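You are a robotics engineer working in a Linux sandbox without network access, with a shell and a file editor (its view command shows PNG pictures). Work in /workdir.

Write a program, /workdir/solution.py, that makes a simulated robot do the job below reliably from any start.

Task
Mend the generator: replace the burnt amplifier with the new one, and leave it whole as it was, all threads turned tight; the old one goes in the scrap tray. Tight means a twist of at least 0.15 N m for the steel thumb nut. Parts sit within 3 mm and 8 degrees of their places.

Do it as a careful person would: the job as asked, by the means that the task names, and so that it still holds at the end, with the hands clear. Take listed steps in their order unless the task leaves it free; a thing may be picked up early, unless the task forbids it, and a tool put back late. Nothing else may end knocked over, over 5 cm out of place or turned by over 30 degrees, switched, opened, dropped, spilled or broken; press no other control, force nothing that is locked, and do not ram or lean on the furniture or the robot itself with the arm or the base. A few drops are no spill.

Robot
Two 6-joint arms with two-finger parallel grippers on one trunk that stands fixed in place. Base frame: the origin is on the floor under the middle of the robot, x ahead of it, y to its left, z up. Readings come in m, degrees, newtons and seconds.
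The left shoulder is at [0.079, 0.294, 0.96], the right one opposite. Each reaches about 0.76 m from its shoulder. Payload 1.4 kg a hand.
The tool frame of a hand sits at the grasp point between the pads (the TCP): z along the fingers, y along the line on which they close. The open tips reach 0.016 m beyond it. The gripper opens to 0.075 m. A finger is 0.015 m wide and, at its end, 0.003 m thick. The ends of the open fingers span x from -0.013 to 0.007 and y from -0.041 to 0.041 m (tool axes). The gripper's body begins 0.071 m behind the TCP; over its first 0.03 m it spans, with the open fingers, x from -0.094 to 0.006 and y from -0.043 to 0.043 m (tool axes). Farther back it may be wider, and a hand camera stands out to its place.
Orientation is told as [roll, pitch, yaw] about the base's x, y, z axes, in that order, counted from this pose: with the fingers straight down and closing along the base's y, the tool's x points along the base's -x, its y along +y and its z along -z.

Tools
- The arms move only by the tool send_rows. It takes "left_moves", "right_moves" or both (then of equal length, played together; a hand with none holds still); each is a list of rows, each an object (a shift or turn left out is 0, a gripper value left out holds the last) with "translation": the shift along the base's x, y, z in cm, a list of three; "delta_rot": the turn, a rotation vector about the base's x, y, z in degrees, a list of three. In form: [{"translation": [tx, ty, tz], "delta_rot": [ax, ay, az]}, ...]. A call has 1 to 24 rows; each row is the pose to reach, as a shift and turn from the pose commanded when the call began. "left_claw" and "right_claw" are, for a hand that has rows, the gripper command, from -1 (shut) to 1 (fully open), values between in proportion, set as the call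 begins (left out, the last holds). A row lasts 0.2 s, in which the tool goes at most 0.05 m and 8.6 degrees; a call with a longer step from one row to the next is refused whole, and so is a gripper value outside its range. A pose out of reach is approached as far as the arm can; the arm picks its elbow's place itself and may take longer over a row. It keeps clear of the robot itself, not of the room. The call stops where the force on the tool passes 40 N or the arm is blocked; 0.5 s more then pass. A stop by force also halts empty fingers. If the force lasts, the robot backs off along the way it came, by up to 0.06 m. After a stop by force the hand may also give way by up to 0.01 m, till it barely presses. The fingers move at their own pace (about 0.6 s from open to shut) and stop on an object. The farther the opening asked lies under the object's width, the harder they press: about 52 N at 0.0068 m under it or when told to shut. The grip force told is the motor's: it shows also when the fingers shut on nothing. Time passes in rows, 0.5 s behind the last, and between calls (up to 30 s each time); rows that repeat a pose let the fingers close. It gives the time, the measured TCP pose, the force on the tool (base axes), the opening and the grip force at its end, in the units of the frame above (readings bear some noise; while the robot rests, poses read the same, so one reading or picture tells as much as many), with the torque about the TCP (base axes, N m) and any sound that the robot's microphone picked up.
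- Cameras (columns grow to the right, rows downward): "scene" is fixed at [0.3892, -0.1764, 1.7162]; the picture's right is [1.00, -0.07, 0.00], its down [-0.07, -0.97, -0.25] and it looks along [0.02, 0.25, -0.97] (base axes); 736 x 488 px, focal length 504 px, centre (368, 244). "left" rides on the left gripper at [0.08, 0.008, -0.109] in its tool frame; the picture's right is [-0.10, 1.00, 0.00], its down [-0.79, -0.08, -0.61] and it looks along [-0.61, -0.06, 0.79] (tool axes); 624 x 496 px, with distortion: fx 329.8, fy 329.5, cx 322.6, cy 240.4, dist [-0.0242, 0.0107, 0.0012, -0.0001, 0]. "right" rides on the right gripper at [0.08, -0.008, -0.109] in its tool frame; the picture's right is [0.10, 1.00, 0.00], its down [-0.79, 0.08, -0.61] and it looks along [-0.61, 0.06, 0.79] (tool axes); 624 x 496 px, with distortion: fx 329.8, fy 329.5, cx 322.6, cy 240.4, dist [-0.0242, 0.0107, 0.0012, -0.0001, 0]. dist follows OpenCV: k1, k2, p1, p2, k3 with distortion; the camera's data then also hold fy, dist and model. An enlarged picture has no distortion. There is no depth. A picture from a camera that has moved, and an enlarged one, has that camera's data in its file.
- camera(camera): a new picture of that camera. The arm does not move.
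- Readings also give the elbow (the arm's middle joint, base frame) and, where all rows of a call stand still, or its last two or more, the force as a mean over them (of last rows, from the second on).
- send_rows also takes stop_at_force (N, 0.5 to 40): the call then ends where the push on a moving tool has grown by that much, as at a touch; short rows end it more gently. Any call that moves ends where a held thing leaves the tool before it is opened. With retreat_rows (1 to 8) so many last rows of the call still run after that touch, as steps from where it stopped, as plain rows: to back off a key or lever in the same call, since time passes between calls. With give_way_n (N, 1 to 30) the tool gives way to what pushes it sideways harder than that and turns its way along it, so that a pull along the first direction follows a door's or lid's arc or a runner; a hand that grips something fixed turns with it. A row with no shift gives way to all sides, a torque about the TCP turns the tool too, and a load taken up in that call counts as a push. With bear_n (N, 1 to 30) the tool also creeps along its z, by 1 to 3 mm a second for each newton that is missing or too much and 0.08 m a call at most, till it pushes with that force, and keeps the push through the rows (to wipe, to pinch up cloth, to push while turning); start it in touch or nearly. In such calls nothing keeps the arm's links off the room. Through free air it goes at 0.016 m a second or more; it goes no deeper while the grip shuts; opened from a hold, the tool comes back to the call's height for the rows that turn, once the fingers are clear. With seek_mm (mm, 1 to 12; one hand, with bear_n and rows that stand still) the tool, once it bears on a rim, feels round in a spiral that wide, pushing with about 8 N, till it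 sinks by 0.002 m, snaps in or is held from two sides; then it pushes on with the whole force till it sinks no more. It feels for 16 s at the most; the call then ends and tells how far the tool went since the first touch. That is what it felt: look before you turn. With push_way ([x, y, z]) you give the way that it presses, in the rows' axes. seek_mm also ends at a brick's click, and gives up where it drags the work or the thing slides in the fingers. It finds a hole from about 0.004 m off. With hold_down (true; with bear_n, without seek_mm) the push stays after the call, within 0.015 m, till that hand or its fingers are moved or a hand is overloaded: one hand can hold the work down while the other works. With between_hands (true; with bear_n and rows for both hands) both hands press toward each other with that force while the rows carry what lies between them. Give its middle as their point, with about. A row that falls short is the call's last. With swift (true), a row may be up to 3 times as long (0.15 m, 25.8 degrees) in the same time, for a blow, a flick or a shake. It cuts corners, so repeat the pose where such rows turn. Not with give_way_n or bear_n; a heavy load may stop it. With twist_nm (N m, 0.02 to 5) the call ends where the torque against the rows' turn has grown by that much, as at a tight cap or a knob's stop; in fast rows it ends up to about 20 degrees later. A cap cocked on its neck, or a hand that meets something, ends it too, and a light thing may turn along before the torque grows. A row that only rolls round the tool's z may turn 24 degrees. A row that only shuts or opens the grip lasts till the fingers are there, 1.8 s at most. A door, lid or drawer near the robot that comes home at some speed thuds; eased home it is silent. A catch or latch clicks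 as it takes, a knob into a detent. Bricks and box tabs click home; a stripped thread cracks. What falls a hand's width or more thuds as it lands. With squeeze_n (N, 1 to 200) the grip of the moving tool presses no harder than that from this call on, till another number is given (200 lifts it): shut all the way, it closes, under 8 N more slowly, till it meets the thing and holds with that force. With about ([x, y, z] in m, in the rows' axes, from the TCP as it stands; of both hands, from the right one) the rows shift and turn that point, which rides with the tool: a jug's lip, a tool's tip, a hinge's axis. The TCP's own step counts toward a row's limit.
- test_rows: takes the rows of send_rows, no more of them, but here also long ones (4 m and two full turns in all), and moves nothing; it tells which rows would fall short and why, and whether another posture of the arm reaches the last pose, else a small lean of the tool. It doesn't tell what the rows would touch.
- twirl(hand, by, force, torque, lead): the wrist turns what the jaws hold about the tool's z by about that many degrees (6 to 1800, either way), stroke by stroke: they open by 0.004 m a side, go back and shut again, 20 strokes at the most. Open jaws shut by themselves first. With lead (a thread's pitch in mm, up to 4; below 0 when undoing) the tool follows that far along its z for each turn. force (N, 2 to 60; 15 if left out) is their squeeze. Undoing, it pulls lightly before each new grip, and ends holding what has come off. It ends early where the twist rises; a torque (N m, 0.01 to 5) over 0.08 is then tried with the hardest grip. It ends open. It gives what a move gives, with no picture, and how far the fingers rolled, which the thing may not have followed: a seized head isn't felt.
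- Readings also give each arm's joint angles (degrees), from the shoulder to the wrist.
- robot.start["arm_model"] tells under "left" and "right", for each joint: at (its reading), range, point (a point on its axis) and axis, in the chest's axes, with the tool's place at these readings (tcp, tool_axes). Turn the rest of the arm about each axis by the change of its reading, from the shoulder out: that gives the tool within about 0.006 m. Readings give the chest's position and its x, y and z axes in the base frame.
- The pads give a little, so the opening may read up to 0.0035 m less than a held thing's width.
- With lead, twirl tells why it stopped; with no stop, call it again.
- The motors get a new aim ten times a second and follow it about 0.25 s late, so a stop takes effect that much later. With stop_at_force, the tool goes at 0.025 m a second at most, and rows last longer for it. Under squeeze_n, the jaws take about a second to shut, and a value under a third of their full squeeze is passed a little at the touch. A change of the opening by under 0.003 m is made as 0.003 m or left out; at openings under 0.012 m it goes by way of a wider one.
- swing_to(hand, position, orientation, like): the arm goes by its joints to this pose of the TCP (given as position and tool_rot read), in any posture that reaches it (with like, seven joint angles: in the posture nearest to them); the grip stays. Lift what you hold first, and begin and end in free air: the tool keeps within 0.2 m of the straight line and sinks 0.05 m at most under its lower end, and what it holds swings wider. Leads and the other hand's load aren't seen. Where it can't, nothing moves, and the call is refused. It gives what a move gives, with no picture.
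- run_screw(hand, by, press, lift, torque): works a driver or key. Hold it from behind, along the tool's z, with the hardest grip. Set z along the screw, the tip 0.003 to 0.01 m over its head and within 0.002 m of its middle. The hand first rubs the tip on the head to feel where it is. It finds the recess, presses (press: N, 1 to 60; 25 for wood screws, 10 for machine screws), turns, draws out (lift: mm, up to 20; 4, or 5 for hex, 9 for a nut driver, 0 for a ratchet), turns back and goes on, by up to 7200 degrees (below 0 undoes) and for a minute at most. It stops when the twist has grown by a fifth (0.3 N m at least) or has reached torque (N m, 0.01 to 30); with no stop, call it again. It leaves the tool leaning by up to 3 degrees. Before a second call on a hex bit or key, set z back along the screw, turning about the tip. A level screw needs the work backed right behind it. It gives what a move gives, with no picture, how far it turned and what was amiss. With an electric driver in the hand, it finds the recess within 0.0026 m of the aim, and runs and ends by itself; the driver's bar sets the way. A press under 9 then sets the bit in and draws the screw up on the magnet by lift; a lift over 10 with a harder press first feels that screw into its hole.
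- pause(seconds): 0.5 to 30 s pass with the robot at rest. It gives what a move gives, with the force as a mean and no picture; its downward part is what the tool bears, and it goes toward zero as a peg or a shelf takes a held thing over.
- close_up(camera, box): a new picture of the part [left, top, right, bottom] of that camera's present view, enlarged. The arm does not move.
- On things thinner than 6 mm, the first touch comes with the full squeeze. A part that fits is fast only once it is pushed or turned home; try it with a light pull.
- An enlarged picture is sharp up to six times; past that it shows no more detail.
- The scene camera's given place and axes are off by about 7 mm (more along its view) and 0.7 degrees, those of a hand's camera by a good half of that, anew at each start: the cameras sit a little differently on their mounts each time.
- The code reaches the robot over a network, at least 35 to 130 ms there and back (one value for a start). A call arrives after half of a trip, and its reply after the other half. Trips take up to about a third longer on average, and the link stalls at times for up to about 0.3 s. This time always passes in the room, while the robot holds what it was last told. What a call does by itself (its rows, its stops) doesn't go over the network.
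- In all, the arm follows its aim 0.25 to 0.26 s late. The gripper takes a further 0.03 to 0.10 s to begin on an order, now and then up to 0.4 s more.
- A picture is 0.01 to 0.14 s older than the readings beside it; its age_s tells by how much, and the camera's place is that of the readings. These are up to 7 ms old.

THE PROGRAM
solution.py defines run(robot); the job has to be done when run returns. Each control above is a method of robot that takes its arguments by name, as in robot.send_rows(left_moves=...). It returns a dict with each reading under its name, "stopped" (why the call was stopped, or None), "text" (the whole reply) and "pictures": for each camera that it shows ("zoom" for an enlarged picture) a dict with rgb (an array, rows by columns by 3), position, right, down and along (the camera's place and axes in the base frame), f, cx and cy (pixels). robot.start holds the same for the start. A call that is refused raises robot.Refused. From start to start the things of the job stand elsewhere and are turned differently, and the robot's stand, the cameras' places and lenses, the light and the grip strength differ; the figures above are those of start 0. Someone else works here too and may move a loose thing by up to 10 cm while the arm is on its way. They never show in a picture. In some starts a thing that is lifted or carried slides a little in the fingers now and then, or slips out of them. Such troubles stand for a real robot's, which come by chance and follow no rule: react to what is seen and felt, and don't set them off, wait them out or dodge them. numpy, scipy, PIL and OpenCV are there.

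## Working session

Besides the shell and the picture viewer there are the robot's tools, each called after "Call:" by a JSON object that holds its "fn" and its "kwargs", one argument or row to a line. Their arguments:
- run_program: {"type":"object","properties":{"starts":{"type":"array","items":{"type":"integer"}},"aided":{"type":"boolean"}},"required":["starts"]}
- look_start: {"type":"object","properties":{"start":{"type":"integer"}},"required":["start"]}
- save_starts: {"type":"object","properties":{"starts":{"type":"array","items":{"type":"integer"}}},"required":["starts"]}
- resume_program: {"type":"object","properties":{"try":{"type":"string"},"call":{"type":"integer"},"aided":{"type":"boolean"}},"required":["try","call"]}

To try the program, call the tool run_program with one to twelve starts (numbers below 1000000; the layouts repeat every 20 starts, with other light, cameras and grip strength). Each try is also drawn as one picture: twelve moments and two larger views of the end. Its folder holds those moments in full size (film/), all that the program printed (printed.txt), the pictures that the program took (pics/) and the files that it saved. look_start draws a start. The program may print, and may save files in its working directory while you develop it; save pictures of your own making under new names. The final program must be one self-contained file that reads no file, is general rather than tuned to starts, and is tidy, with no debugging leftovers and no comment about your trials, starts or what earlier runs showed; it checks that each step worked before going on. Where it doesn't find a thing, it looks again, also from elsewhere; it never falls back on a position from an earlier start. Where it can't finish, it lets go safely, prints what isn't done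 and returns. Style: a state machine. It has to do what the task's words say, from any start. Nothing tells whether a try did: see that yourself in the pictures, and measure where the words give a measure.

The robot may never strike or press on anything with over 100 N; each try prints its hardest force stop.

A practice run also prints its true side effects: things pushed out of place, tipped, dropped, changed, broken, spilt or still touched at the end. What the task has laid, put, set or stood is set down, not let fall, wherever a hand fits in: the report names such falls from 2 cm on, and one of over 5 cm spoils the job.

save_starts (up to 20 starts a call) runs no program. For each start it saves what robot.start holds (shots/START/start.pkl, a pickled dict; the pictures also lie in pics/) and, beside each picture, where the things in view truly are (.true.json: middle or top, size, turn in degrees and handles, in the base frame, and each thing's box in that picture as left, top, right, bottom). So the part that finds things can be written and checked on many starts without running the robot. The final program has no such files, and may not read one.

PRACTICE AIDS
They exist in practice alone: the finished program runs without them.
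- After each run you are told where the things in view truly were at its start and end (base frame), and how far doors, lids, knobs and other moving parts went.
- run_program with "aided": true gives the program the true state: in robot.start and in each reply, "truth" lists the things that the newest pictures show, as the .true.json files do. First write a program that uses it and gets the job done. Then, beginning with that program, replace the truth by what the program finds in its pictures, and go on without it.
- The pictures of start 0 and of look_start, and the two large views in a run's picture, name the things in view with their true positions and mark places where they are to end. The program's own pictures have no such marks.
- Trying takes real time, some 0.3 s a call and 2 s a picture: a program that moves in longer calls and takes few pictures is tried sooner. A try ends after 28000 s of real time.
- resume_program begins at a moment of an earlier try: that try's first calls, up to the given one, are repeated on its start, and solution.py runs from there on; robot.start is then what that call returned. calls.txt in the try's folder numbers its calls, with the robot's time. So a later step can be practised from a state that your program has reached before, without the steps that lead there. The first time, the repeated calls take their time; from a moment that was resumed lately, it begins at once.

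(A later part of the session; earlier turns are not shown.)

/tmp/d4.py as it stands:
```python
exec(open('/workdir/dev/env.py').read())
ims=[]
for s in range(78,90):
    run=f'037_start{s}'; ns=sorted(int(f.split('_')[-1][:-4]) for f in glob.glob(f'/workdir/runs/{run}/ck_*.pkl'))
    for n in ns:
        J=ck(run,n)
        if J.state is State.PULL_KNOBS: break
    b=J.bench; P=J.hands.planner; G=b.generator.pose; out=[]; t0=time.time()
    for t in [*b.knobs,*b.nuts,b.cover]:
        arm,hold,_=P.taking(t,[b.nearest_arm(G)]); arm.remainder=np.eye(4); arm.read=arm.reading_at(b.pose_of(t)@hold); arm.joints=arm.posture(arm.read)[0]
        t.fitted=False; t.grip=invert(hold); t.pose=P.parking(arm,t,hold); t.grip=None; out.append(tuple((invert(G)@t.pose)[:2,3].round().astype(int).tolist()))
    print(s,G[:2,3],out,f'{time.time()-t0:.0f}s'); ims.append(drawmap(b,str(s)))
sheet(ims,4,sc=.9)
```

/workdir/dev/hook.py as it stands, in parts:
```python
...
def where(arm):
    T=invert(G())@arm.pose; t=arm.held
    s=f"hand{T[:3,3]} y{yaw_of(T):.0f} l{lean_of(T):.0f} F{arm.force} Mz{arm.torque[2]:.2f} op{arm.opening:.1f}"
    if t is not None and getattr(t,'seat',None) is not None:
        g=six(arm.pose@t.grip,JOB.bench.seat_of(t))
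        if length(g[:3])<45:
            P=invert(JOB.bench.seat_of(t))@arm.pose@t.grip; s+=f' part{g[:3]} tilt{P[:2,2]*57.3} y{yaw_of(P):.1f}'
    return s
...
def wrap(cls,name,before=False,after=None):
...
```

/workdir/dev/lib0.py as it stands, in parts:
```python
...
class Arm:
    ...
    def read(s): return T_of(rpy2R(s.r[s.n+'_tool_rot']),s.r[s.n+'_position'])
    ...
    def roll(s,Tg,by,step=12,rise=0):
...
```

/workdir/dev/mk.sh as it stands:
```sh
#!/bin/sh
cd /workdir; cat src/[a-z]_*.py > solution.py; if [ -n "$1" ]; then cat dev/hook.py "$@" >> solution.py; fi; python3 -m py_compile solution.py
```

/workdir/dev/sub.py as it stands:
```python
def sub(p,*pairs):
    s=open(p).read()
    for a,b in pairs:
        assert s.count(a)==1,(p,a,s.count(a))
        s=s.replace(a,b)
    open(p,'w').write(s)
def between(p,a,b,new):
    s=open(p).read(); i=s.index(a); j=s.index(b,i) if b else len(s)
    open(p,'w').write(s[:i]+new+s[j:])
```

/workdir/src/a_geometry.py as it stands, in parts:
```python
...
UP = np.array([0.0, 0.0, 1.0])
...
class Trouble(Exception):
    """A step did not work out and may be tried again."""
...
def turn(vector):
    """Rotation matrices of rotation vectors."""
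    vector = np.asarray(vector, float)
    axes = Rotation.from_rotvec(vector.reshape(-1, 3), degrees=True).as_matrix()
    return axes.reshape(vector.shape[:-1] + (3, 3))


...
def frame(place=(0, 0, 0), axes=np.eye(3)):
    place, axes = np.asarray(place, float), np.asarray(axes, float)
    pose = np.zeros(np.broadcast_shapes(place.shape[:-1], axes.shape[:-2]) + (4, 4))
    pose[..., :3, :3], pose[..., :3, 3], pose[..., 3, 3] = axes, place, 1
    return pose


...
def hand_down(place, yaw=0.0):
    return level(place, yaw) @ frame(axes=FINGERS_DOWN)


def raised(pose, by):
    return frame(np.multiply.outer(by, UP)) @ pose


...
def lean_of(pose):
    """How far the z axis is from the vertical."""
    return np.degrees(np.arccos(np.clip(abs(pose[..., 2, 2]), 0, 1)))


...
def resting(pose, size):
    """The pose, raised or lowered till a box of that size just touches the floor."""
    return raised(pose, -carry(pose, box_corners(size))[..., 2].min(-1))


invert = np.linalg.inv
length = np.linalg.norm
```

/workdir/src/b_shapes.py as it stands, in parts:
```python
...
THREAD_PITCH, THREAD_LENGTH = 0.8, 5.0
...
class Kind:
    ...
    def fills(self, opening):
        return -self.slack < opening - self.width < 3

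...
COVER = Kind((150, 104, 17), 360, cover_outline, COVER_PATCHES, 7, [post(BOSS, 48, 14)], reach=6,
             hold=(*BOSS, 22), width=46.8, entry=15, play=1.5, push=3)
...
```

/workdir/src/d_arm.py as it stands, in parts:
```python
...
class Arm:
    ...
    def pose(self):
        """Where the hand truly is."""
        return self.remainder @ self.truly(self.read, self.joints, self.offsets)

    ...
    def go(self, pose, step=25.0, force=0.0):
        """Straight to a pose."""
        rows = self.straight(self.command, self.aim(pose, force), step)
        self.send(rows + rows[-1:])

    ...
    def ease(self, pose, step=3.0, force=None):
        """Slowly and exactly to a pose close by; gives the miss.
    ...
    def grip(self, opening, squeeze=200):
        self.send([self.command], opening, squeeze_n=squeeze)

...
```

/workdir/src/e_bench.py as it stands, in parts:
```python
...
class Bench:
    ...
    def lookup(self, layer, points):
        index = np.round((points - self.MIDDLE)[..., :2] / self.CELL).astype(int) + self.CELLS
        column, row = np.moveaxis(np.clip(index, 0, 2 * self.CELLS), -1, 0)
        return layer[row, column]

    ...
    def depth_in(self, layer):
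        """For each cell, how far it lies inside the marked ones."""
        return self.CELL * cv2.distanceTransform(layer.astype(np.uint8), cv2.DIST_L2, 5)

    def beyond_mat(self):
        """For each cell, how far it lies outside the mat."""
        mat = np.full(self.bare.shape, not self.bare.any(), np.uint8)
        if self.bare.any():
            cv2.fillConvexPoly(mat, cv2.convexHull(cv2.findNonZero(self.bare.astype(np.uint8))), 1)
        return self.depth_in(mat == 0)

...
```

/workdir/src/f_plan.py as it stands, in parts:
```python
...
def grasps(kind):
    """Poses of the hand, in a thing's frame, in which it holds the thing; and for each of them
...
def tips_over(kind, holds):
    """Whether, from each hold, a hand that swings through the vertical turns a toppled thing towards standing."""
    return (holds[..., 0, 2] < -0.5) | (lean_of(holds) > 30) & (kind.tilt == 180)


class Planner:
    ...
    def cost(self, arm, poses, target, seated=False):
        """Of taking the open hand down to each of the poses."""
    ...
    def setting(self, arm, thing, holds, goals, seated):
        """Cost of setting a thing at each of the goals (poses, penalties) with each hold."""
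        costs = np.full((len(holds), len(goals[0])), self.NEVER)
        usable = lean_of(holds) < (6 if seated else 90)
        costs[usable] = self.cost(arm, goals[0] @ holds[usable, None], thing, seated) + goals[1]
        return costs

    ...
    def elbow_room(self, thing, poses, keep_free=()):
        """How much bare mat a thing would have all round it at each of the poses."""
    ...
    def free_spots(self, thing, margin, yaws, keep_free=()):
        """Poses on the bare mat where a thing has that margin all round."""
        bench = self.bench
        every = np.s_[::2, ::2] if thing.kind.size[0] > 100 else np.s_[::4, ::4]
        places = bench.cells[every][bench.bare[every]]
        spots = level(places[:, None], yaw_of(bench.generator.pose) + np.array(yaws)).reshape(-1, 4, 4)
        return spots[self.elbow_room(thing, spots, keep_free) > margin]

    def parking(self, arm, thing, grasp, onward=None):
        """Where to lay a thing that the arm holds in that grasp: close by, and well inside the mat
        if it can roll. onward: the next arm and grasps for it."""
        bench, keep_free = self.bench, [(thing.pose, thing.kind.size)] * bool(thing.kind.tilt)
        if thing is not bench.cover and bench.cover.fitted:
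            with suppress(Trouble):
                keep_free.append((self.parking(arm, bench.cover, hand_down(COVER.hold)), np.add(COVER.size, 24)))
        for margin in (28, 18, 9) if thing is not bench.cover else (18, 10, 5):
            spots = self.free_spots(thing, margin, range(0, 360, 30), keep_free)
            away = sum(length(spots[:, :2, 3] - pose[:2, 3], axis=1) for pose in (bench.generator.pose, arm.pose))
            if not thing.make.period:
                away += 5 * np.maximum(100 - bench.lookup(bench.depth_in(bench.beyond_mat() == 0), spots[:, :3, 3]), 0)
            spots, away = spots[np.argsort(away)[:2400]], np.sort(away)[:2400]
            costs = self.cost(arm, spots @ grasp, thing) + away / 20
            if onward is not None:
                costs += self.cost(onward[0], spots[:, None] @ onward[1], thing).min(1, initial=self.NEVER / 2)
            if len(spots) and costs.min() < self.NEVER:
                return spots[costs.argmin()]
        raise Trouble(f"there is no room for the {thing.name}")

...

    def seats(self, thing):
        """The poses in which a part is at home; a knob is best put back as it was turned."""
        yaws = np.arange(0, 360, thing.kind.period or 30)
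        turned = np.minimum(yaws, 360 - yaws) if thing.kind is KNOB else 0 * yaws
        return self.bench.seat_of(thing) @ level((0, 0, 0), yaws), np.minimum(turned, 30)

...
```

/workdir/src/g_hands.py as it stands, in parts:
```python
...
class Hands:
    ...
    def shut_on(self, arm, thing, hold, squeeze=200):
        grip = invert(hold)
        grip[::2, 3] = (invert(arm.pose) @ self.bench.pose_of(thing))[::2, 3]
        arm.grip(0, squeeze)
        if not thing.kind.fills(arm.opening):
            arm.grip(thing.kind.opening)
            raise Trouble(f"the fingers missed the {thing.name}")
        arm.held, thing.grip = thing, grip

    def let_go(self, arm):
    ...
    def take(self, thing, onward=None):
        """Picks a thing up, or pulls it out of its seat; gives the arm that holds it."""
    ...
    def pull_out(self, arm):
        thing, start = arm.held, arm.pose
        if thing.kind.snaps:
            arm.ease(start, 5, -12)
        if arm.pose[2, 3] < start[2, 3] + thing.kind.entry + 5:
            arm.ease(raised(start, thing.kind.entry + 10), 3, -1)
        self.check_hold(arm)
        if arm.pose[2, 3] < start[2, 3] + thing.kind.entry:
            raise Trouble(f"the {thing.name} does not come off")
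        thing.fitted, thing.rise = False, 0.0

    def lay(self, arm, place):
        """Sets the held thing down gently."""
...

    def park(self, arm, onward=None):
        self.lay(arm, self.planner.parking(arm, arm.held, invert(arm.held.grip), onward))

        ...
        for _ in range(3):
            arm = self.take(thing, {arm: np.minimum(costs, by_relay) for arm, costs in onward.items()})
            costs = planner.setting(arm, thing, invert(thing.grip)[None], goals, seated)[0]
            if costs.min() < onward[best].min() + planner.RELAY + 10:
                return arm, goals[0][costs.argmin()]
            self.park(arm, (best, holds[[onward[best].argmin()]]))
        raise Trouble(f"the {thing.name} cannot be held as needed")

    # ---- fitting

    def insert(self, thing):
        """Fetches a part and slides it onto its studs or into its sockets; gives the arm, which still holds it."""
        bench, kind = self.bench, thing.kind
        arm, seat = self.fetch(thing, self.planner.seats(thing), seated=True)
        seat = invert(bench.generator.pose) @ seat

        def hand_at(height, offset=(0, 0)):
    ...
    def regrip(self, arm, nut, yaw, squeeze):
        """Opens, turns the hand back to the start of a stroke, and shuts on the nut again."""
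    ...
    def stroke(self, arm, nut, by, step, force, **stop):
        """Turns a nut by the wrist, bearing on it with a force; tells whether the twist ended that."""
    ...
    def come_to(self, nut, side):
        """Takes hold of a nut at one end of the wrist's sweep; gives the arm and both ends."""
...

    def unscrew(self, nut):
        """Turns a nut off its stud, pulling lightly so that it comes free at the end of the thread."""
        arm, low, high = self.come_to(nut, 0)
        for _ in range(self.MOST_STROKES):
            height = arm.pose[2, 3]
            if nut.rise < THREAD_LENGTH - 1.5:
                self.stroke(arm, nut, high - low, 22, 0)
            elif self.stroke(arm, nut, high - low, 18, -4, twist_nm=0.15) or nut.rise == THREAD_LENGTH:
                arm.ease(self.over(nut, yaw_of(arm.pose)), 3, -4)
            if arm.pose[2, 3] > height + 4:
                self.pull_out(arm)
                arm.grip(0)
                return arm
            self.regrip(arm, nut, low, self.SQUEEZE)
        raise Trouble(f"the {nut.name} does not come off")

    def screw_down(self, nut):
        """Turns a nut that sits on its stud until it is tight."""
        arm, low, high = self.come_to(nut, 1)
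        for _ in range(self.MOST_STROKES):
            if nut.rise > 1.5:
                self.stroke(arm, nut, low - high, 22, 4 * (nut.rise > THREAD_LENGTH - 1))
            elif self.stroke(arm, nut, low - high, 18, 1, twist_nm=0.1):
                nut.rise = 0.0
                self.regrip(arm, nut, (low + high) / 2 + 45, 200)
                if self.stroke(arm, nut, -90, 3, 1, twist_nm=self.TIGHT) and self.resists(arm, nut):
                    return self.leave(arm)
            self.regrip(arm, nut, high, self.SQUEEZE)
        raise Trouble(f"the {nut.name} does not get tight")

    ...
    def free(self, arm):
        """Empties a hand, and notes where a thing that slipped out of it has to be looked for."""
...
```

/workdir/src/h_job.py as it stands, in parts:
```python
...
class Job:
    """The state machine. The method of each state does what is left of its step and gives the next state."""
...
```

View /workdir/view/m.png

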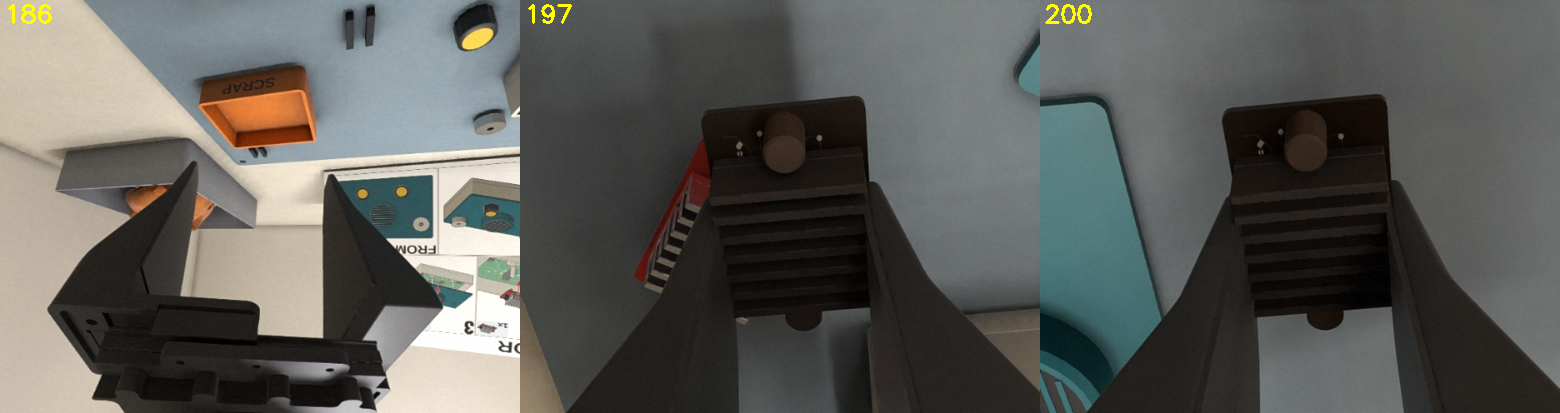

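```bash
cd /workdir && mkdir -p old/src_038 && cp src/*.py old/src_038/ && python3 - <<'E'
exec(open('dev/sub.py').read())
between('src/f_plan.py','    def parking(','    def seats(','''    def parking(self, arm, thing, grasp, onward=()):
        """Where to lay a thing that the arm holds in that grasp: close by, with room round it, and well
        inside the mat if it can roll. onward: ways to take it up again, each an arm, a hold and its later cost."""
        bench, keep_free = self.bench, [(thing.pose, thing.kind.size)] * bool(thing.kind.tilt)
        if thing is not bench.cover and bench.cover.fitted:
            with suppress(Trouble):
                keep_free.append((self.parking(arm, bench.cover, hand_down(COVER.hold)), np.add(COVER.size, 24)))
        least, ample = (5, 18) if thing is bench.cover else (9, 28)
        spots = self.free_spots(thing, least, range(0, 360, 30), keep_free)
        costs = self.cost(arm, spots @ grasp, thing)
        spots, costs = spots[costs < self.NEVER], costs[costs < self.NEVER]
        if not len(spots):
            raise Trouble(f"there is no room for the {thing.name}")
        costs += sum(length(spots[:, :2, 3] - pose[:2, 3], axis=1) for pose in (bench.generator.pose, arm.pose)) / 20
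        costs += 2 * np.maximum(ample - self.elbow_room(thing, spots, keep_free), 0)
        if not thing.make.period:
            costs += np.maximum(100 - bench.lookup(bench.depth_in(bench.beyond_mat() == 0), spots[:, :3, 3]), 0) / 4
        if onward:
            costs += np.min([self.cost(taker, spots @ hold, thing) + later for taker, hold, later in onward], 0)
        return spots[costs.argmin()]

    def tipping(self, arm, thing):
        """Where and how to lay a toppled thing: nearly a quarter turn nearer to standing if it is held
        so, and such that it can be taken for the next one."""
        kind, hold = thing.kind, invert(thing.grip)
        axis = np.cross(hold[:3, 2], -UP)
        for lean in (42, 35) if tips_over(kind, hold) else ():
            tipped = resting(frame(axes=turn(axis / length(axis) * (lean_of(hold) + lean))), kind.size)
            with suppress(Trouble):
                return self.parking(arm, thing, tipped @ hold, [(arm, hold, 0)] * (kind.tilt == 180)) @ tipped
        holds = grasps(kind)[0]
        holds = holds[tips_over(kind, holds) & (lean_of(holds) > 40)][:4]
        return self.parking(arm, thing, hold, [(arm, each, 0) for each in holds])

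''')
between('src/g_hands.py','    def park(self','    # ---- fitting','''    def park(self, arm, onward=()):
        self.lay(arm, self.planner.parking(arm, arm.held, invert(arm.held.grip), onward))

    def fetch(self, thing, goals, seated):
        """Gets a thing into a hand that can set it at one of the goals, if need be by way of the
        mat; gives the arm and that goal."""
        planner, holds = self.planner, grasps(thing.kind)[0]
        onward = {arm: planner.setting(arm, thing, holds, goals, seated).min(1) for arm in self.bench.arms}
        ways = [(arm, holds[k], costs[k]) for arm, costs in onward.items()
                for k in costs.argsort()[:5] if costs[k] < planner.NEVER]
        if not ways:
            raise Trouble(f"no hand reaches the place for the {thing.name}")
        for by_relay in min(cost for *_, cost in ways) + planner.RELAY * np.array([1, 3, 9]):
            arm = self.take(thing, {arm: np.minimum(costs, by_relay) for arm, costs in onward.items()})
            costs = planner.setting(arm, thing, invert(thing.grip)[None], goals, seated)[0]
            if costs.min() < by_relay + 10:
                return arm, goals[0][costs.argmin()]
            self.park(arm, ways)
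        raise Trouble(f"the {thing.name} cannot be held as needed")

''')
sub('src/g_hands.py',
('''        arm.grip(0, squeeze)
        if not thing.kind.fills(arm.opening):
            arm.grip(thing.kind.opening)
            raise Trouble(f"the fingers missed the {thing.name}")
        arm.held, thing.grip = thing, grip
''','''        arm.grip(0, squeeze)
        arm.held, thing.grip = thing, grip
        if not arm.holding:
            raise Trouble(f"the fingers missed the {thing.name}")
'''),
('''        if thing.kind.snaps:
            arm.ease(start, 5, -12)
''','''        if thing.kind.snaps:
            arm.go(start, 5, -8)            # without shaking, which could snap it home for good
            arm.ease(start, 5, -12)
'''))
between('src/g_hands.py','    def unscrew(','    def screw_down(','''    def unscrew(self, nut):
        """Turns a nut off its stud; near the end of the thread, a light pull after each stroke tells if it is free."""
        arm, low, high = self.come_to(nut, 0)
        for _ in range(self.MOST_STROKES):
            if nut.rise < THREAD_LENGTH - 1:
                self.stroke(arm, nut, high - low, 22, 0)
            else:
                self.stroke(arm, nut, high - low, 18, 0, twist_nm=0.15)
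                if arm.ease(raised(arm.pose, 6), 3, -3)[2] < 1:
                    self.pull_out(arm)
                    arm.grip(0)
                    return arm
            self.regrip(arm, nut, low, self.SQUEEZE)
        raise Trouble(f"the {nut.name} does not come off")

''')
E
cat > dev/x2.py <<'E'
Job.ATTEMPTS=4
STOP_AT='FIT_AMPLIFIER'
wrap(Arm,'ease',after=lambda s,r,pose,step=3,force=None:f'LIFT miss{r} '+where(s) if force==-3 else None)
wrap(Arm,'go',after=lambda s,r,pose,step=3,force=None:f'PULL {(s.pose-pose)[:3,3]} F{s.force}' if force==-8 else None)
E
dev/mk.sh dev/x2.py; sed -i 's/for s in range(78,90)/for s in range(90,102)/; s/037_start/038_start/' /tmp/d4.py; python3 /tmp/d4.py
```

```text
90 [375.5  40.8] [(-24, 91), (44, 92), (-113, -68), (113, -66), (-170, 22)] 6s
91 [420.5 156.1] [(-18, 92), (39, 103), (117, 0), (95, 91), (-149, 19)] 7s
92 [410.5 103.5] [(-26, 91), (42, 90), (-117, -67), (121, -57), (-145, 74)] 7s
93 [413.8 138.7] [(10, 97), (120, -18), (77, 96), (110, 39), (-144, 72)] 8s
94 [289.3 127.8] [(111, -10), (-127, 68), (122, -67), (-173, 113), (-3, 114)] 3s
95 [397.5  98.9] [(-4, 92), (115, -16), (118, 52), (41, 90), (-141, 76)] 7s
96 [401.4  96.4] [(53, 92), (123, -20), (-50, 146), (110, 59), (-150, 20)] 3s
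97 [312.3 143.1] [(116, -28), (38, 98), (117, 40), (106, 97), (-160, 83)] 5s
98 [408.1  79.5] [(-30, 98), (26, -94), (-166, -60), (-19, 155), (-143, 76)] 6s
99 [369.8 107.9] [(-18, 93), (50, 94), (119, -19), (119, 49), (-142, 81)] 5s
100 [363.3 114.7] [(-8, 93), (117, -31), (60, 94), (117, 37), (-149, 64)] 5s
101 [384.8 119.9] [(-121, -26), (-166, -3), (-188, 65), (59, -96), (-1, 114)] 4s
```

View /workdir/view/m.png

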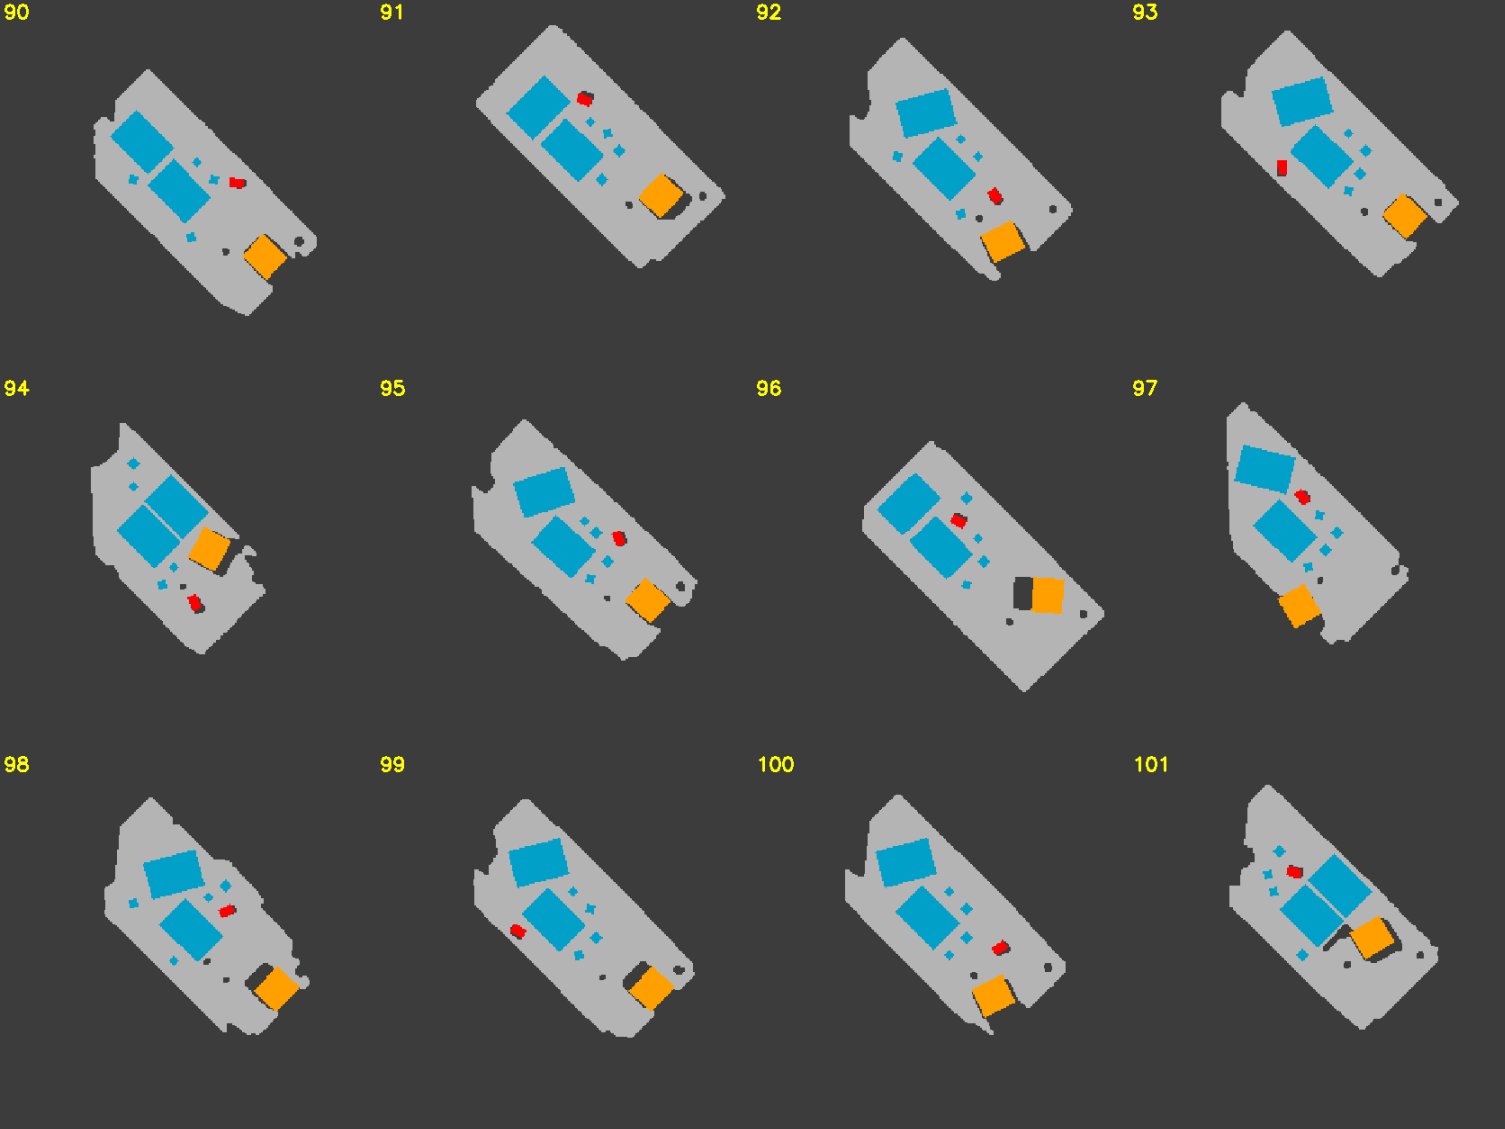

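Call:
{"fn": "run_program", "kwargs": {
  "starts": [90,91,92,93,97,98,100,94]
}}

```text
start 90: the program ran to its end; ended at 516 s after 225 calls; force stops 0; side effects: none; picture: runs/043_start90/film.png
truly, at the start (base frame, m): generator cover middle [0.407, 0.018, 0.79], turned -45.0 degrees; amplifier middle [0.537, 0.067, 0.756], turned 171.0 degrees; steel thumb nut middle [0.385, 0.078, 0.792], turned -45.0 degrees; steel thumb nut middle [0.467, -0.004, 0.792], turned -45.0 degrees; ribbed knob middle [0.366, 0.019, 0.794], turned -45.0 degrees; ribbed knob middle [0.408, -0.023, 0.794], turned -45.0 degrees; scrap tray top [0.615, -0.134, 0.75], turned 135.0 degrees; generator case middle [0.407, 0.018, 0.771], turned -45.0 degrees; repair work board middle [0.421, 0.032, 0.747], turned -45.0 degrees; scrap tray middle [0.615, -0.134, 0.758], turned -45.0 degrees; generator leaflet middle [0.677, 0.208, 0.873], turned -45.0 degrees; folded club t-shirt middle [0.232, 0.496, 0.771], turned -44.0 degrees
truly, at the end (base frame, m): generator cover middle [0.325, 0.209, 0.754], turned -15.0 degrees; amplifier middle [0.537, 0.067, 0.756], turned 171.0 degrees; steel thumb nut middle [0.444, -0.041, 0.753], turned 108.0 degrees; steel thumb nut middle [0.269, 0.114, 0.753], turned -17.0 degrees; ribbed knob middle [0.427, 0.111, 0.754], turned -46.0 degrees; ribbed knob middle [0.509, 0.121, 0.754], turned 4.0 degrees; burnt amplifier middle [0.607, -0.135, 0.76], turned -164.0 degrees; scrap tray top [0.615, -0.134, 0.75], turned 135.0 degrees; scrap tray middle [0.615, -0.134, 0.758], turned -45.0 degrees; folded club t-shirt middle [0.232, 0.496, 0.771], turned -44.0 degrees; folded club t-shirt middle [0.235, 0.506, 0.75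], turned -46.0 degrees; repair work board middle [0.421, 0.032, 0.747], turned -45.0 degrees; generator case middle [0.371, 0.04, 0.771], turned -45.0 degrees; generator leaflet middle [0.677, 0.208, 0.873], turned -45.0 degrees; shirt basket middle [0.919, -0.156, 0.772], turned -45.0 degrees; orange club t-shirt middle [0.934, -0.156, 0.779], its own corners (two of the hem, then the upper outer ends) [[0.979, -0.168, 0.745], [0.926, -0.166, 0.745], [0.875, -0.058, 0.745], [0.935, -0.111, 0.745]], the middle of its top edge [0.932, -0.127, 0.811], 16% lying open
Trouble in 'undo the nuts': something is in the way of the right nut.

start 91: the program ran to its end; ended at 542 s after 237 calls; force stops 0; side effects: tg case was pushed out of place; picture: runs/043_start91/film.png
truly, at the start (base frame, m): generator cover middle [0.477, 0.159, 0.79], turned -45.0 degrees; amplifier middle [0.45, 0.311, 0.756], turned -21.0 degrees; steel thumb nut middle [0.456, 0.22, 0.792], turned -45.0 degrees; steel thumb nut middle [0.538, 0.138, 0.792], turned -45.0 degrees; ribbed knob middle [0.436, 0.161, 0.794], turned -45.0 degrees; ribbed knob middle [0.479, 0.118, 0.794], turned -45.0 degrees; scrap tray top [0.662, 0.045, 0.75], turned 46.0 degrees; generator case middle [0.477, 0.159, 0.771], turned -45.0 degrees; repair work board middle [0.491, 0.173, 0.747], turned -45.0 degrees; folded club t-shirt middle [0.302, 0.638, 0.771], turned -44.0 degrees; generator leaflet middle [0.714, 0.388, 0.873], turned -49.0 degrees; folded club t-shirt middle [0.305, 0.647, 0.75], turned -46.0 degrees
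truly, at the end (base frame, m): generator cover middle [0.321, 0.291, 0.754], turned 45.0 degrees; amplifier middle [0.45, 0.311, 0.756], turned -22.0 degrees; steel thumb nut middle [0.498, 0.095, 0.753], turned 84.0 degrees; ribbed knob middle [0.606, 0.246, 0.754], turned 12.0 degrees; burnt amplifier middle [0.66, 0.049, 0.76], turned -13.0 degrees; scrap tray top [0.662, 0.045, 0.75], turned 46.0 degrees; scrap tray middle [0.662, 0.045, 0.758], turned -134.0 degrees; repair work board middle [0.491, 0.173, 0.747], turned -45.0 degrees; generator case middle [0.418, 0.173, 0.771], turned -44.0 degrees; generator leaflet middle [0.714, 0.388, 0.873], turned -49.0 degrees; shirt basket middle [0.99, -0.014, 0.772], turned -45.0 degrees; orange club t-shirt middle [1.004, -0.015, 0.779], its own corners (two of the hem, then the upper outer ends) [[1.05, -0.027, 0.745], [0.996, -0.025, 0.745], [0.946, 0.083, 0.745], [1.005, 0.03, 0.745]], the middle of its top edge [1.002, 0.015, 0.811], 16% lying open

start 92: the program ran to its end; ended at 497 s after 210 calls; force stops 0; side effects: none; picture: runs/043_start92/film.png
truly, at the start (base frame, m): generator cover middle [0.407, 0.088, 0.79], turned -45.0 degrees; amplifier middle [0.547, 0.011, 0.756], turned -57.0 degrees; steel thumb nut middle [0.385, 0.149, 0.792], turned -45.0 degrees; steel thumb nut middle [0.467, 0.067, 0.792], turned -45.0 degrees; ribbed knob middle [0.366, 0.09, 0.794], turned -45.0 degrees; ribbed knob middle [0.408, 0.047, 0.794], turned -45.0 degrees; scrap tray top [0.566, -0.117, 0.75], turned 25.0 degrees; generator case middle [0.407, 0.088, 0.771], turned -45.0 degrees; repair work board middle [0.421, 0.103, 0.747], turned -45.0 degrees; scrap tray middle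 [0.566, -0.117, 0.758], turned -155.0 degrees; generator leaflet middle [0.619, 0.343, 0.873], turned -51.0 degrees
truly, at the end (base frame, m): generator cover middle [0.359, 0.244, 0.754], turned 14.0 degrees; amplifier middle [0.547, 0.011, 0.756], turned -57.0 degrees; steel thumb nut middle [0.518, 0.123, 0.753], turned 100.0 degrees; steel thumb nut middle [0.279, 0.126, 0.753], turned 6.0 degrees; ribbed knob middle [0.467, 0.155, 0.754], turned -45.0 degrees; ribbed knob middle [0.451, -0.034, 0.754], turned 75.0 degrees; burnt amplifier middle [0.564, -0.121, 0.76], turned 85.0 degrees; scrap tray top [0.566, -0.117, 0.75], turned 25.0 degrees; scrap tray middle [0.566, -0.117, 0.758], turned -155.0 degrees; folded club t-shirt middle [0.232, 0.567, 0.771], turned -44.0 degrees; folded club t-shirt middle [0.235, 0.576, 0.75], turned -46.0 degrees; generator case middle [0.407, 0.088, 0.771], turned -45.0 degrees; repair work board middle [0.421, 0.102, 0.747], turned -45.0 degrees; shirt basket middle [0.919, -0.085, 0.772], turned -45.0 degrees; orange club t-shirt middle [0.934, -0.085, 0.779], its own corners (two of the hem, then the upper outer ends) [[0.979, -0.098, 0.745], [0.926, -0.096, 0.745], [0.875, 0.012, 0.745], [0.935, -0.041, 0.745]], the middle of its top edge [0.932, -0.056, 0.811], 16% lying open

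start 93: the program ran to its end; ended at 509 s after 227 calls; force stops 0; side effects: none; picture: runs/043_start93/film.png
truly, at the start (base frame, m): generator cover middle [0.442, 0.124, 0.79], turned -45.0 degrees; amplifier middle [0.313, 0.11, 0.756], turned 93.0 degrees; steel thumb nut middle [0.421, 0.185, 0.792], turned -45.0 degrees; steel thumb nut middle [0.503, 0.103, 0.792], turned -45.0 degrees; ribbed knob middle [0.401, 0.125, 0.794], turned -45.0 degrees; ribbed knob middle [0.443, 0.083, 0.794], turned -45.0 degrees; scrap tray top [0.651, -0.028, 0.75], turned 135.0 degrees; generator case middle [0.442, 0.124, 0.771], turned -45.0 degrees; repair work board middle [0.456, 0.138, 0.747], turned -45.0 degrees; generator leaflet middle [0.659, 0.345, 0.873], turned -41.0 degrees; folded club t-shirt middle [0.267, 0.602, 0.771], turned -44.0 degrees; folded club t-shirt middle [0.27, 0.612, 0.75], turned -46.0 degrees; scrap tray middle [0.651, -0.028, 0.758], turned -45.0 degrees
truly, at the end (base frame, m): generator cover middle [0.372, 0.292, 0.754], turned 15.0 degrees; amplifier middle [0.313, 0.11, 0.756], turned 93.0 degrees; steel thumb nut middle [0.259, 0.207, 0.753], turned 34.0 degrees; steel thumb nut middle [0.546, 0.11, 0.753], turned 92.0 degrees; ribbed knob middle [0.514, 0.187, 0.754], turned -44.0 degrees; ribbed knob middle [0.495, 0.046, 0.754], turned -103.0 degrees; burnt amplifier middle [0.634, -0.006, 0.76], turned -44.0 degrees; scrap tray top [0.649, -0.026, 0.75], turned 136.0 degrees; scrap tray middle [0.649, -0.026, 0.758], turned -44.0 degrees; folded club t-shirt middle [0.267, 0.602, 0.771], turned -44.0 degrees; folded club t-shirt middle [0.27, 0.612, 0.75], turned -46.0 degrees; repair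 work board middle [0.456, 0.138, 0.747], turned -45.0 degrees; generator case middle [0.424, 0.14, 0.771], turned -44.0 degrees; shirt basket middle [0.955, -0.05, 0.772], turned -45.0 degrees; orange club t-shirt middle [0.969, -0.05, 0.779], its own corners (two of the hem, then the upper outer ends) [[1.015, -0.062, 0.745], [0.961, -0.06, 0.745], [0.91, 0.048, 0.745], [0.97, -0.005, 0.745]], the middle of its top edge [0.967, -0.021, 0.811], 16% lying open; generator leaflet middle [0.659, 0.345, 0.873], turned -41.0 degrees

start 97: the program ran to its end; ended at 461 s after 201 calls; force stops 0; side effects: none; picture: runs/043_start97/film.png
truly, at the start (base frame, m): generator cover middle [0.301, 0.124, 0.79], turned -45.0 degrees; amplifier middle [0.351, 0.216, 0.756], turned -50.0 degrees; steel thumb nut middle [0.279, 0.185, 0.792], turned -45.0 degrees; steel thumb nut middle [0.361, 0.103, 0.792], turned -45.0 degrees; ribbed knob middle [0.26, 0.125, 0.794], turned -45.0 degrees; ribbed knob middle [0.302, 0.083, 0.794], turned -45.0 degrees; scrap tray top [0.337, -0.087, 0.75], turned 119.0 degrees; scrap tray middle [0.337, -0.087, 0.758], turned -61.0 degrees; generator case middle [0.301, 0.124, 0.771], turned -45.0 degrees; repair work board middle [0.315, 0.138, 0.747], turned -45.0 degrees; generator leaflet middle [0.483, 0.409, 0.873], turned -50.0 degrees
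truly, at the end (base frame, m): generator cover middle [0.497, 0.039, 0.754], turned 45.0 degrees; amplifier middle [0.351, 0.216, 0.756], turned -50.0 degrees; steel thumb nut middle [0.412, 0.07, 0.753], turned 47.0 degrees; steel thumb nut middle [0.254, 0.248, 0.753], turned 52.0 degrees; ribbed knob middle [0.362, 0.022, 0.754], turned -76.0 degrees; ribbed knob middle [0.397, 0.164, 0.754], turned -15.0 degrees; burnt amplifier middle [0.332, -0.077, 0.76], turned -30.0 degrees; scrap tray top [0.337, -0.087, 0.75], turned 119.0 degrees; scrap tray middle [0.337, -0.087, 0.758], turned -61.0 degrees; generator case middle [0.301, 0.124, 0.771], turned -45.0 degrees; folded club t-shirt middle [0.125, 0.602, 0.771], turned -44.0 degrees; repair work board middle [0.315, 0.138, 0.747], turned -45.0 degrees; folded club t-shirt middle [0.128, 0.612, 0.75], turned -46.0 degrees; generator leaflet middle [0.483, 0.409, 0.873], turned -50.0 degrees

start 98: the program ran to its end; ended at 303 s after 130 calls; force stops 0; side effects: none; picture: runs/043_start98/film.png
truly, at the start (base frame, m): generator cover middle [0.407, 0.088, 0.79], turned -45.0 degrees; amplifier middle [0.506, 0.14, 0.756], turned -153.0 degrees; steel thumb nut middle [0.385, 0.149, 0.792], turned -45.0 degrees; steel thumb nut middle [0.467, 0.067, 0.792], turned -45.0 degrees; ribbed knob middle [0.366, 0.09, 0.794], turned -45.0 degrees; ribbed knob middle [0.408, 0.047, 0.794], turned -45.0 degrees; scrap tray top [0.615, -0.064, 0.75], turned 135.0 degrees; generator case middle [0.407, 0.088, 0.771], turned -45.0 degrees; repair work board middle [0.421, 0.103, 0.747], turned -45.0 degrees; scrap tray middle [0.615, -0.064, 0.758], turned -45.0 degrees; generator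 leaflet middle [0.661, 0.303, 0.873], turned -48.0 degrees
truly, at the end (base frame, m): generator cover middle [0.407, 0.088, 0.79], turned -45.0 degrees; amplifier middle [0.506, 0.14, 0.756], turned -153.0 degrees; steel thumb nut middle [0.311, 0.09, 0.759], turned 89.0 degrees; steel thumb nut middle [0.467, 0.067, 0.792], turned -45.0 degrees; ribbed knob middle [0.452, 0.18, 0.754], turned -45.0 degrees; ribbed knob middle [0.359, 0.004, 0.754], turned -45.0 degrees; scrap tray top [0.615, -0.064, 0.75], turned 135.0 degrees; folded club t-shirt middle [0.232, 0.567, 0.771], turned -44.0 degrees; folded club t-shirt middle [0.235, 0.576, 0.75], turned -46.0 degrees
Trouble in 'undo the nuts': the left arm stopped: stopped in row 21 (left hand): the held thing left the tool; the commanded pose is now the measured one.
Trouble in 'undo the nuts': the fingers did not get round the left nut.
Trouble in 'undo the nuts': the fingers did not get round the left nut.
Trouble in 'undo the nuts': the fingers did not get round the left nut.
Not done: undo the nuts; lift off the cover; lay the burnt amplifier in the scrap tray; plug in the new amplifier; put the cover on; turn the nuts on tight; push the knobs on; put the generator back in its place.

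start 100: the program ran to its end; ended at 783 s after 323 calls; force stops 0; side effects: none; picture: runs/043_start100/film.png
truly, at the start (base frame, m): generator cover middle [0.407, 0.088, 0.79], turned -45.0 degrees; amplifier middle [0.575, 0.026, 0.756], turned -145.0 degrees; steel thumb nut middle [0.385, 0.149, 0.792], turned -45.0 degrees; steel thumb nut middle [0.467, 0.067, 0.792], turned -45.0 degrees; ribbed knob middle [0.366, 0.09, 0.794], turned -45.0 degrees; ribbed knob middle [0.408, 0.047, 0.794], turned -45.0 degrees; scrap tray top [0.557, -0.109, 0.75], turned -154.0 degrees; generator case middle [0.407, 0.088, 0.771], turned -45.0 degrees; repair work board middle [0.421, 0.103, 0.747], turned -45.0 degrees; scrap tray middle [0.557, -0.109, 0.758], turned 26.0 degrees; generator leaflet middle [0.643, 0.302, 0.873], turned -52.0 degrees
truly, at the end (base frame, m): generator cover middle [0.316, 0.26, 0.754], turned 15.0 degrees; amplifier middle [0.575, 0.026, 0.756], turned -145.0 degrees; steel thumb nut middle [0.481, 0.136, 0.753], turned 5.0 degrees; steel thumb nut middle [0.484, 0.056, 0.753], turned -117.0 degrees; ribbed knob middle [0.433, 0.179, 0.754], turned -46.0 degrees; ribbed knob middle [0.436, 0.006, 0.754], turned 45.0 degrees; burnt amplifier middle [0.556, -0.113, 0.76], turned 86.0 degrees; scrap tray top [0.557, -0.109, 0.75], turned -154.0 degrees; scrap tray middle [0.557, -0.109, 0.758], turned 26.0 degrees; folded club t-shirt middle [0.232, 0.567, 0.771], turned -44.0 degrees; folded club t-shirt middle [0.235, 0.576, 0.75], turned -46.0 degrees; repair work board middle [0.421, 0.102, 0.747], turned -45.0 degrees; generator case middle [0.373, 0.111, 0.771], turned -45.0 degrees; shirt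 basket middle [0.919, -0.085, 0.772], turned -45.0 degrees; orange club t-shirt middle [0.934, -0.085, 0.779], its own corners (two of the hem, then the upper outer ends) [[0.979, -0.098, 0.745], [0.926, -0.096, 0.745], [0.875, 0.012, 0.745], [0.935, -0.041, 0.745]], the middle of its top edge [0.932, -0.056, 0.811], 16% lying open; generator leaflet middle [0.643, 0.302, 0.873], turned -52.0 degrees
Trouble in 'lay the burnt amplifier in the scrap tray': the burnt amplifier has been moved.
Trouble in 'lay the burnt amplifier in the scrap tray': the burnt amplifier was not where it had been.
Trouble in 'lay the burnt amplifier in the scrap tray': the burnt amplifier was not where it had been.

start 94: the program ran to its end; ended at 420 s after 188 calls; force stops 0; side effects: none; picture: runs/043_start94/film.png
truly, at the start (base frame, m): generator cover middle [0.301, 0.124, 0.79], turned -45.0 degrees; amplifier middle [0.43, -0.061, 0.756], turned 115.0 degrees; steel thumb nut middle [0.279, 0.185, 0.792], turned -45.0 degrees; steel thumb nut middle [0.361, 0.103, 0.792], turned -45.0 degrees; ribbed knob middle [0.26, 0.125, 0.794], turned -45.0 degrees; ribbed knob middle [0.302, 0.083, 0.794], turned -45.0 degrees; scrap tray top [0.472, 0.087, 0.75], turned 61.0 degrees; generator case middle [0.301, 0.124, 0.771], turned -45.0 degrees; repair work board middle [0.315, 0.138, 0.747], turned -45.0 degrees; scrap tray middle [0.472, 0.087, 0.758], turned -119.0 degrees; generator leaflet middle [0.553, 0.35, 0.873], turned -56.0 degrees; folded club t-shirt middle [0.125, 0.602, 0.771], turned -44.0 degrees; folded club t-shirt middle [0.128, 0.612, 0.75], turned -46.0 degrees
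truly, at the end (base frame, m): generator cover middle [0.38, 0.205, 0.754], turned -45.0 degrees; amplifier middle [0.43, -0.061, 0.756], turned 115.0 degrees; steel thumb nut middle [0.342, -0.009, 0.753], turned -27.0 degrees; steel thumb nut middle [0.291, 0.293, 0.753], turned 25.0 degrees; ribbed knob middle [0.371, 0.042, 0.754], turned -46.0 degrees; ribbed knob middle [0.257, 0.243, 0.754], turned -45.0 degrees; burnt amplifier middle [0.47, 0.086, 0.76], turned 61.0 degrees; scrap tray top [0.472, 0.087, 0.75], turned 62.0 degrees; scrap tray middle [0.472, 0.087, 0.758], turned -118.0 degrees; repair work board middle [0.315, 0.138, 0.747], turned -45.0 degrees; generator case middle [0.301, 0.124, 0.771], turned -45.0 degrees; generator leaflet middle [0.553, 0.35, 0.873], turned -56.0 degrees; shirt basket middle [0.813, -0.05, 0.772], turned -45.0 degrees; orange club t-shirt middle [0.828, -0.05, 0.779], its own corners (two of the hem, then the upper outer ends) [[0.873, -0.062, 0.745], [0.82, -0.06, 0.745], [0.769, 0.048, 0.745], [0.829, -0.005, 0.745]], the middle of its top edge [0.826, -0.021, 0.811], 16% lying open
```

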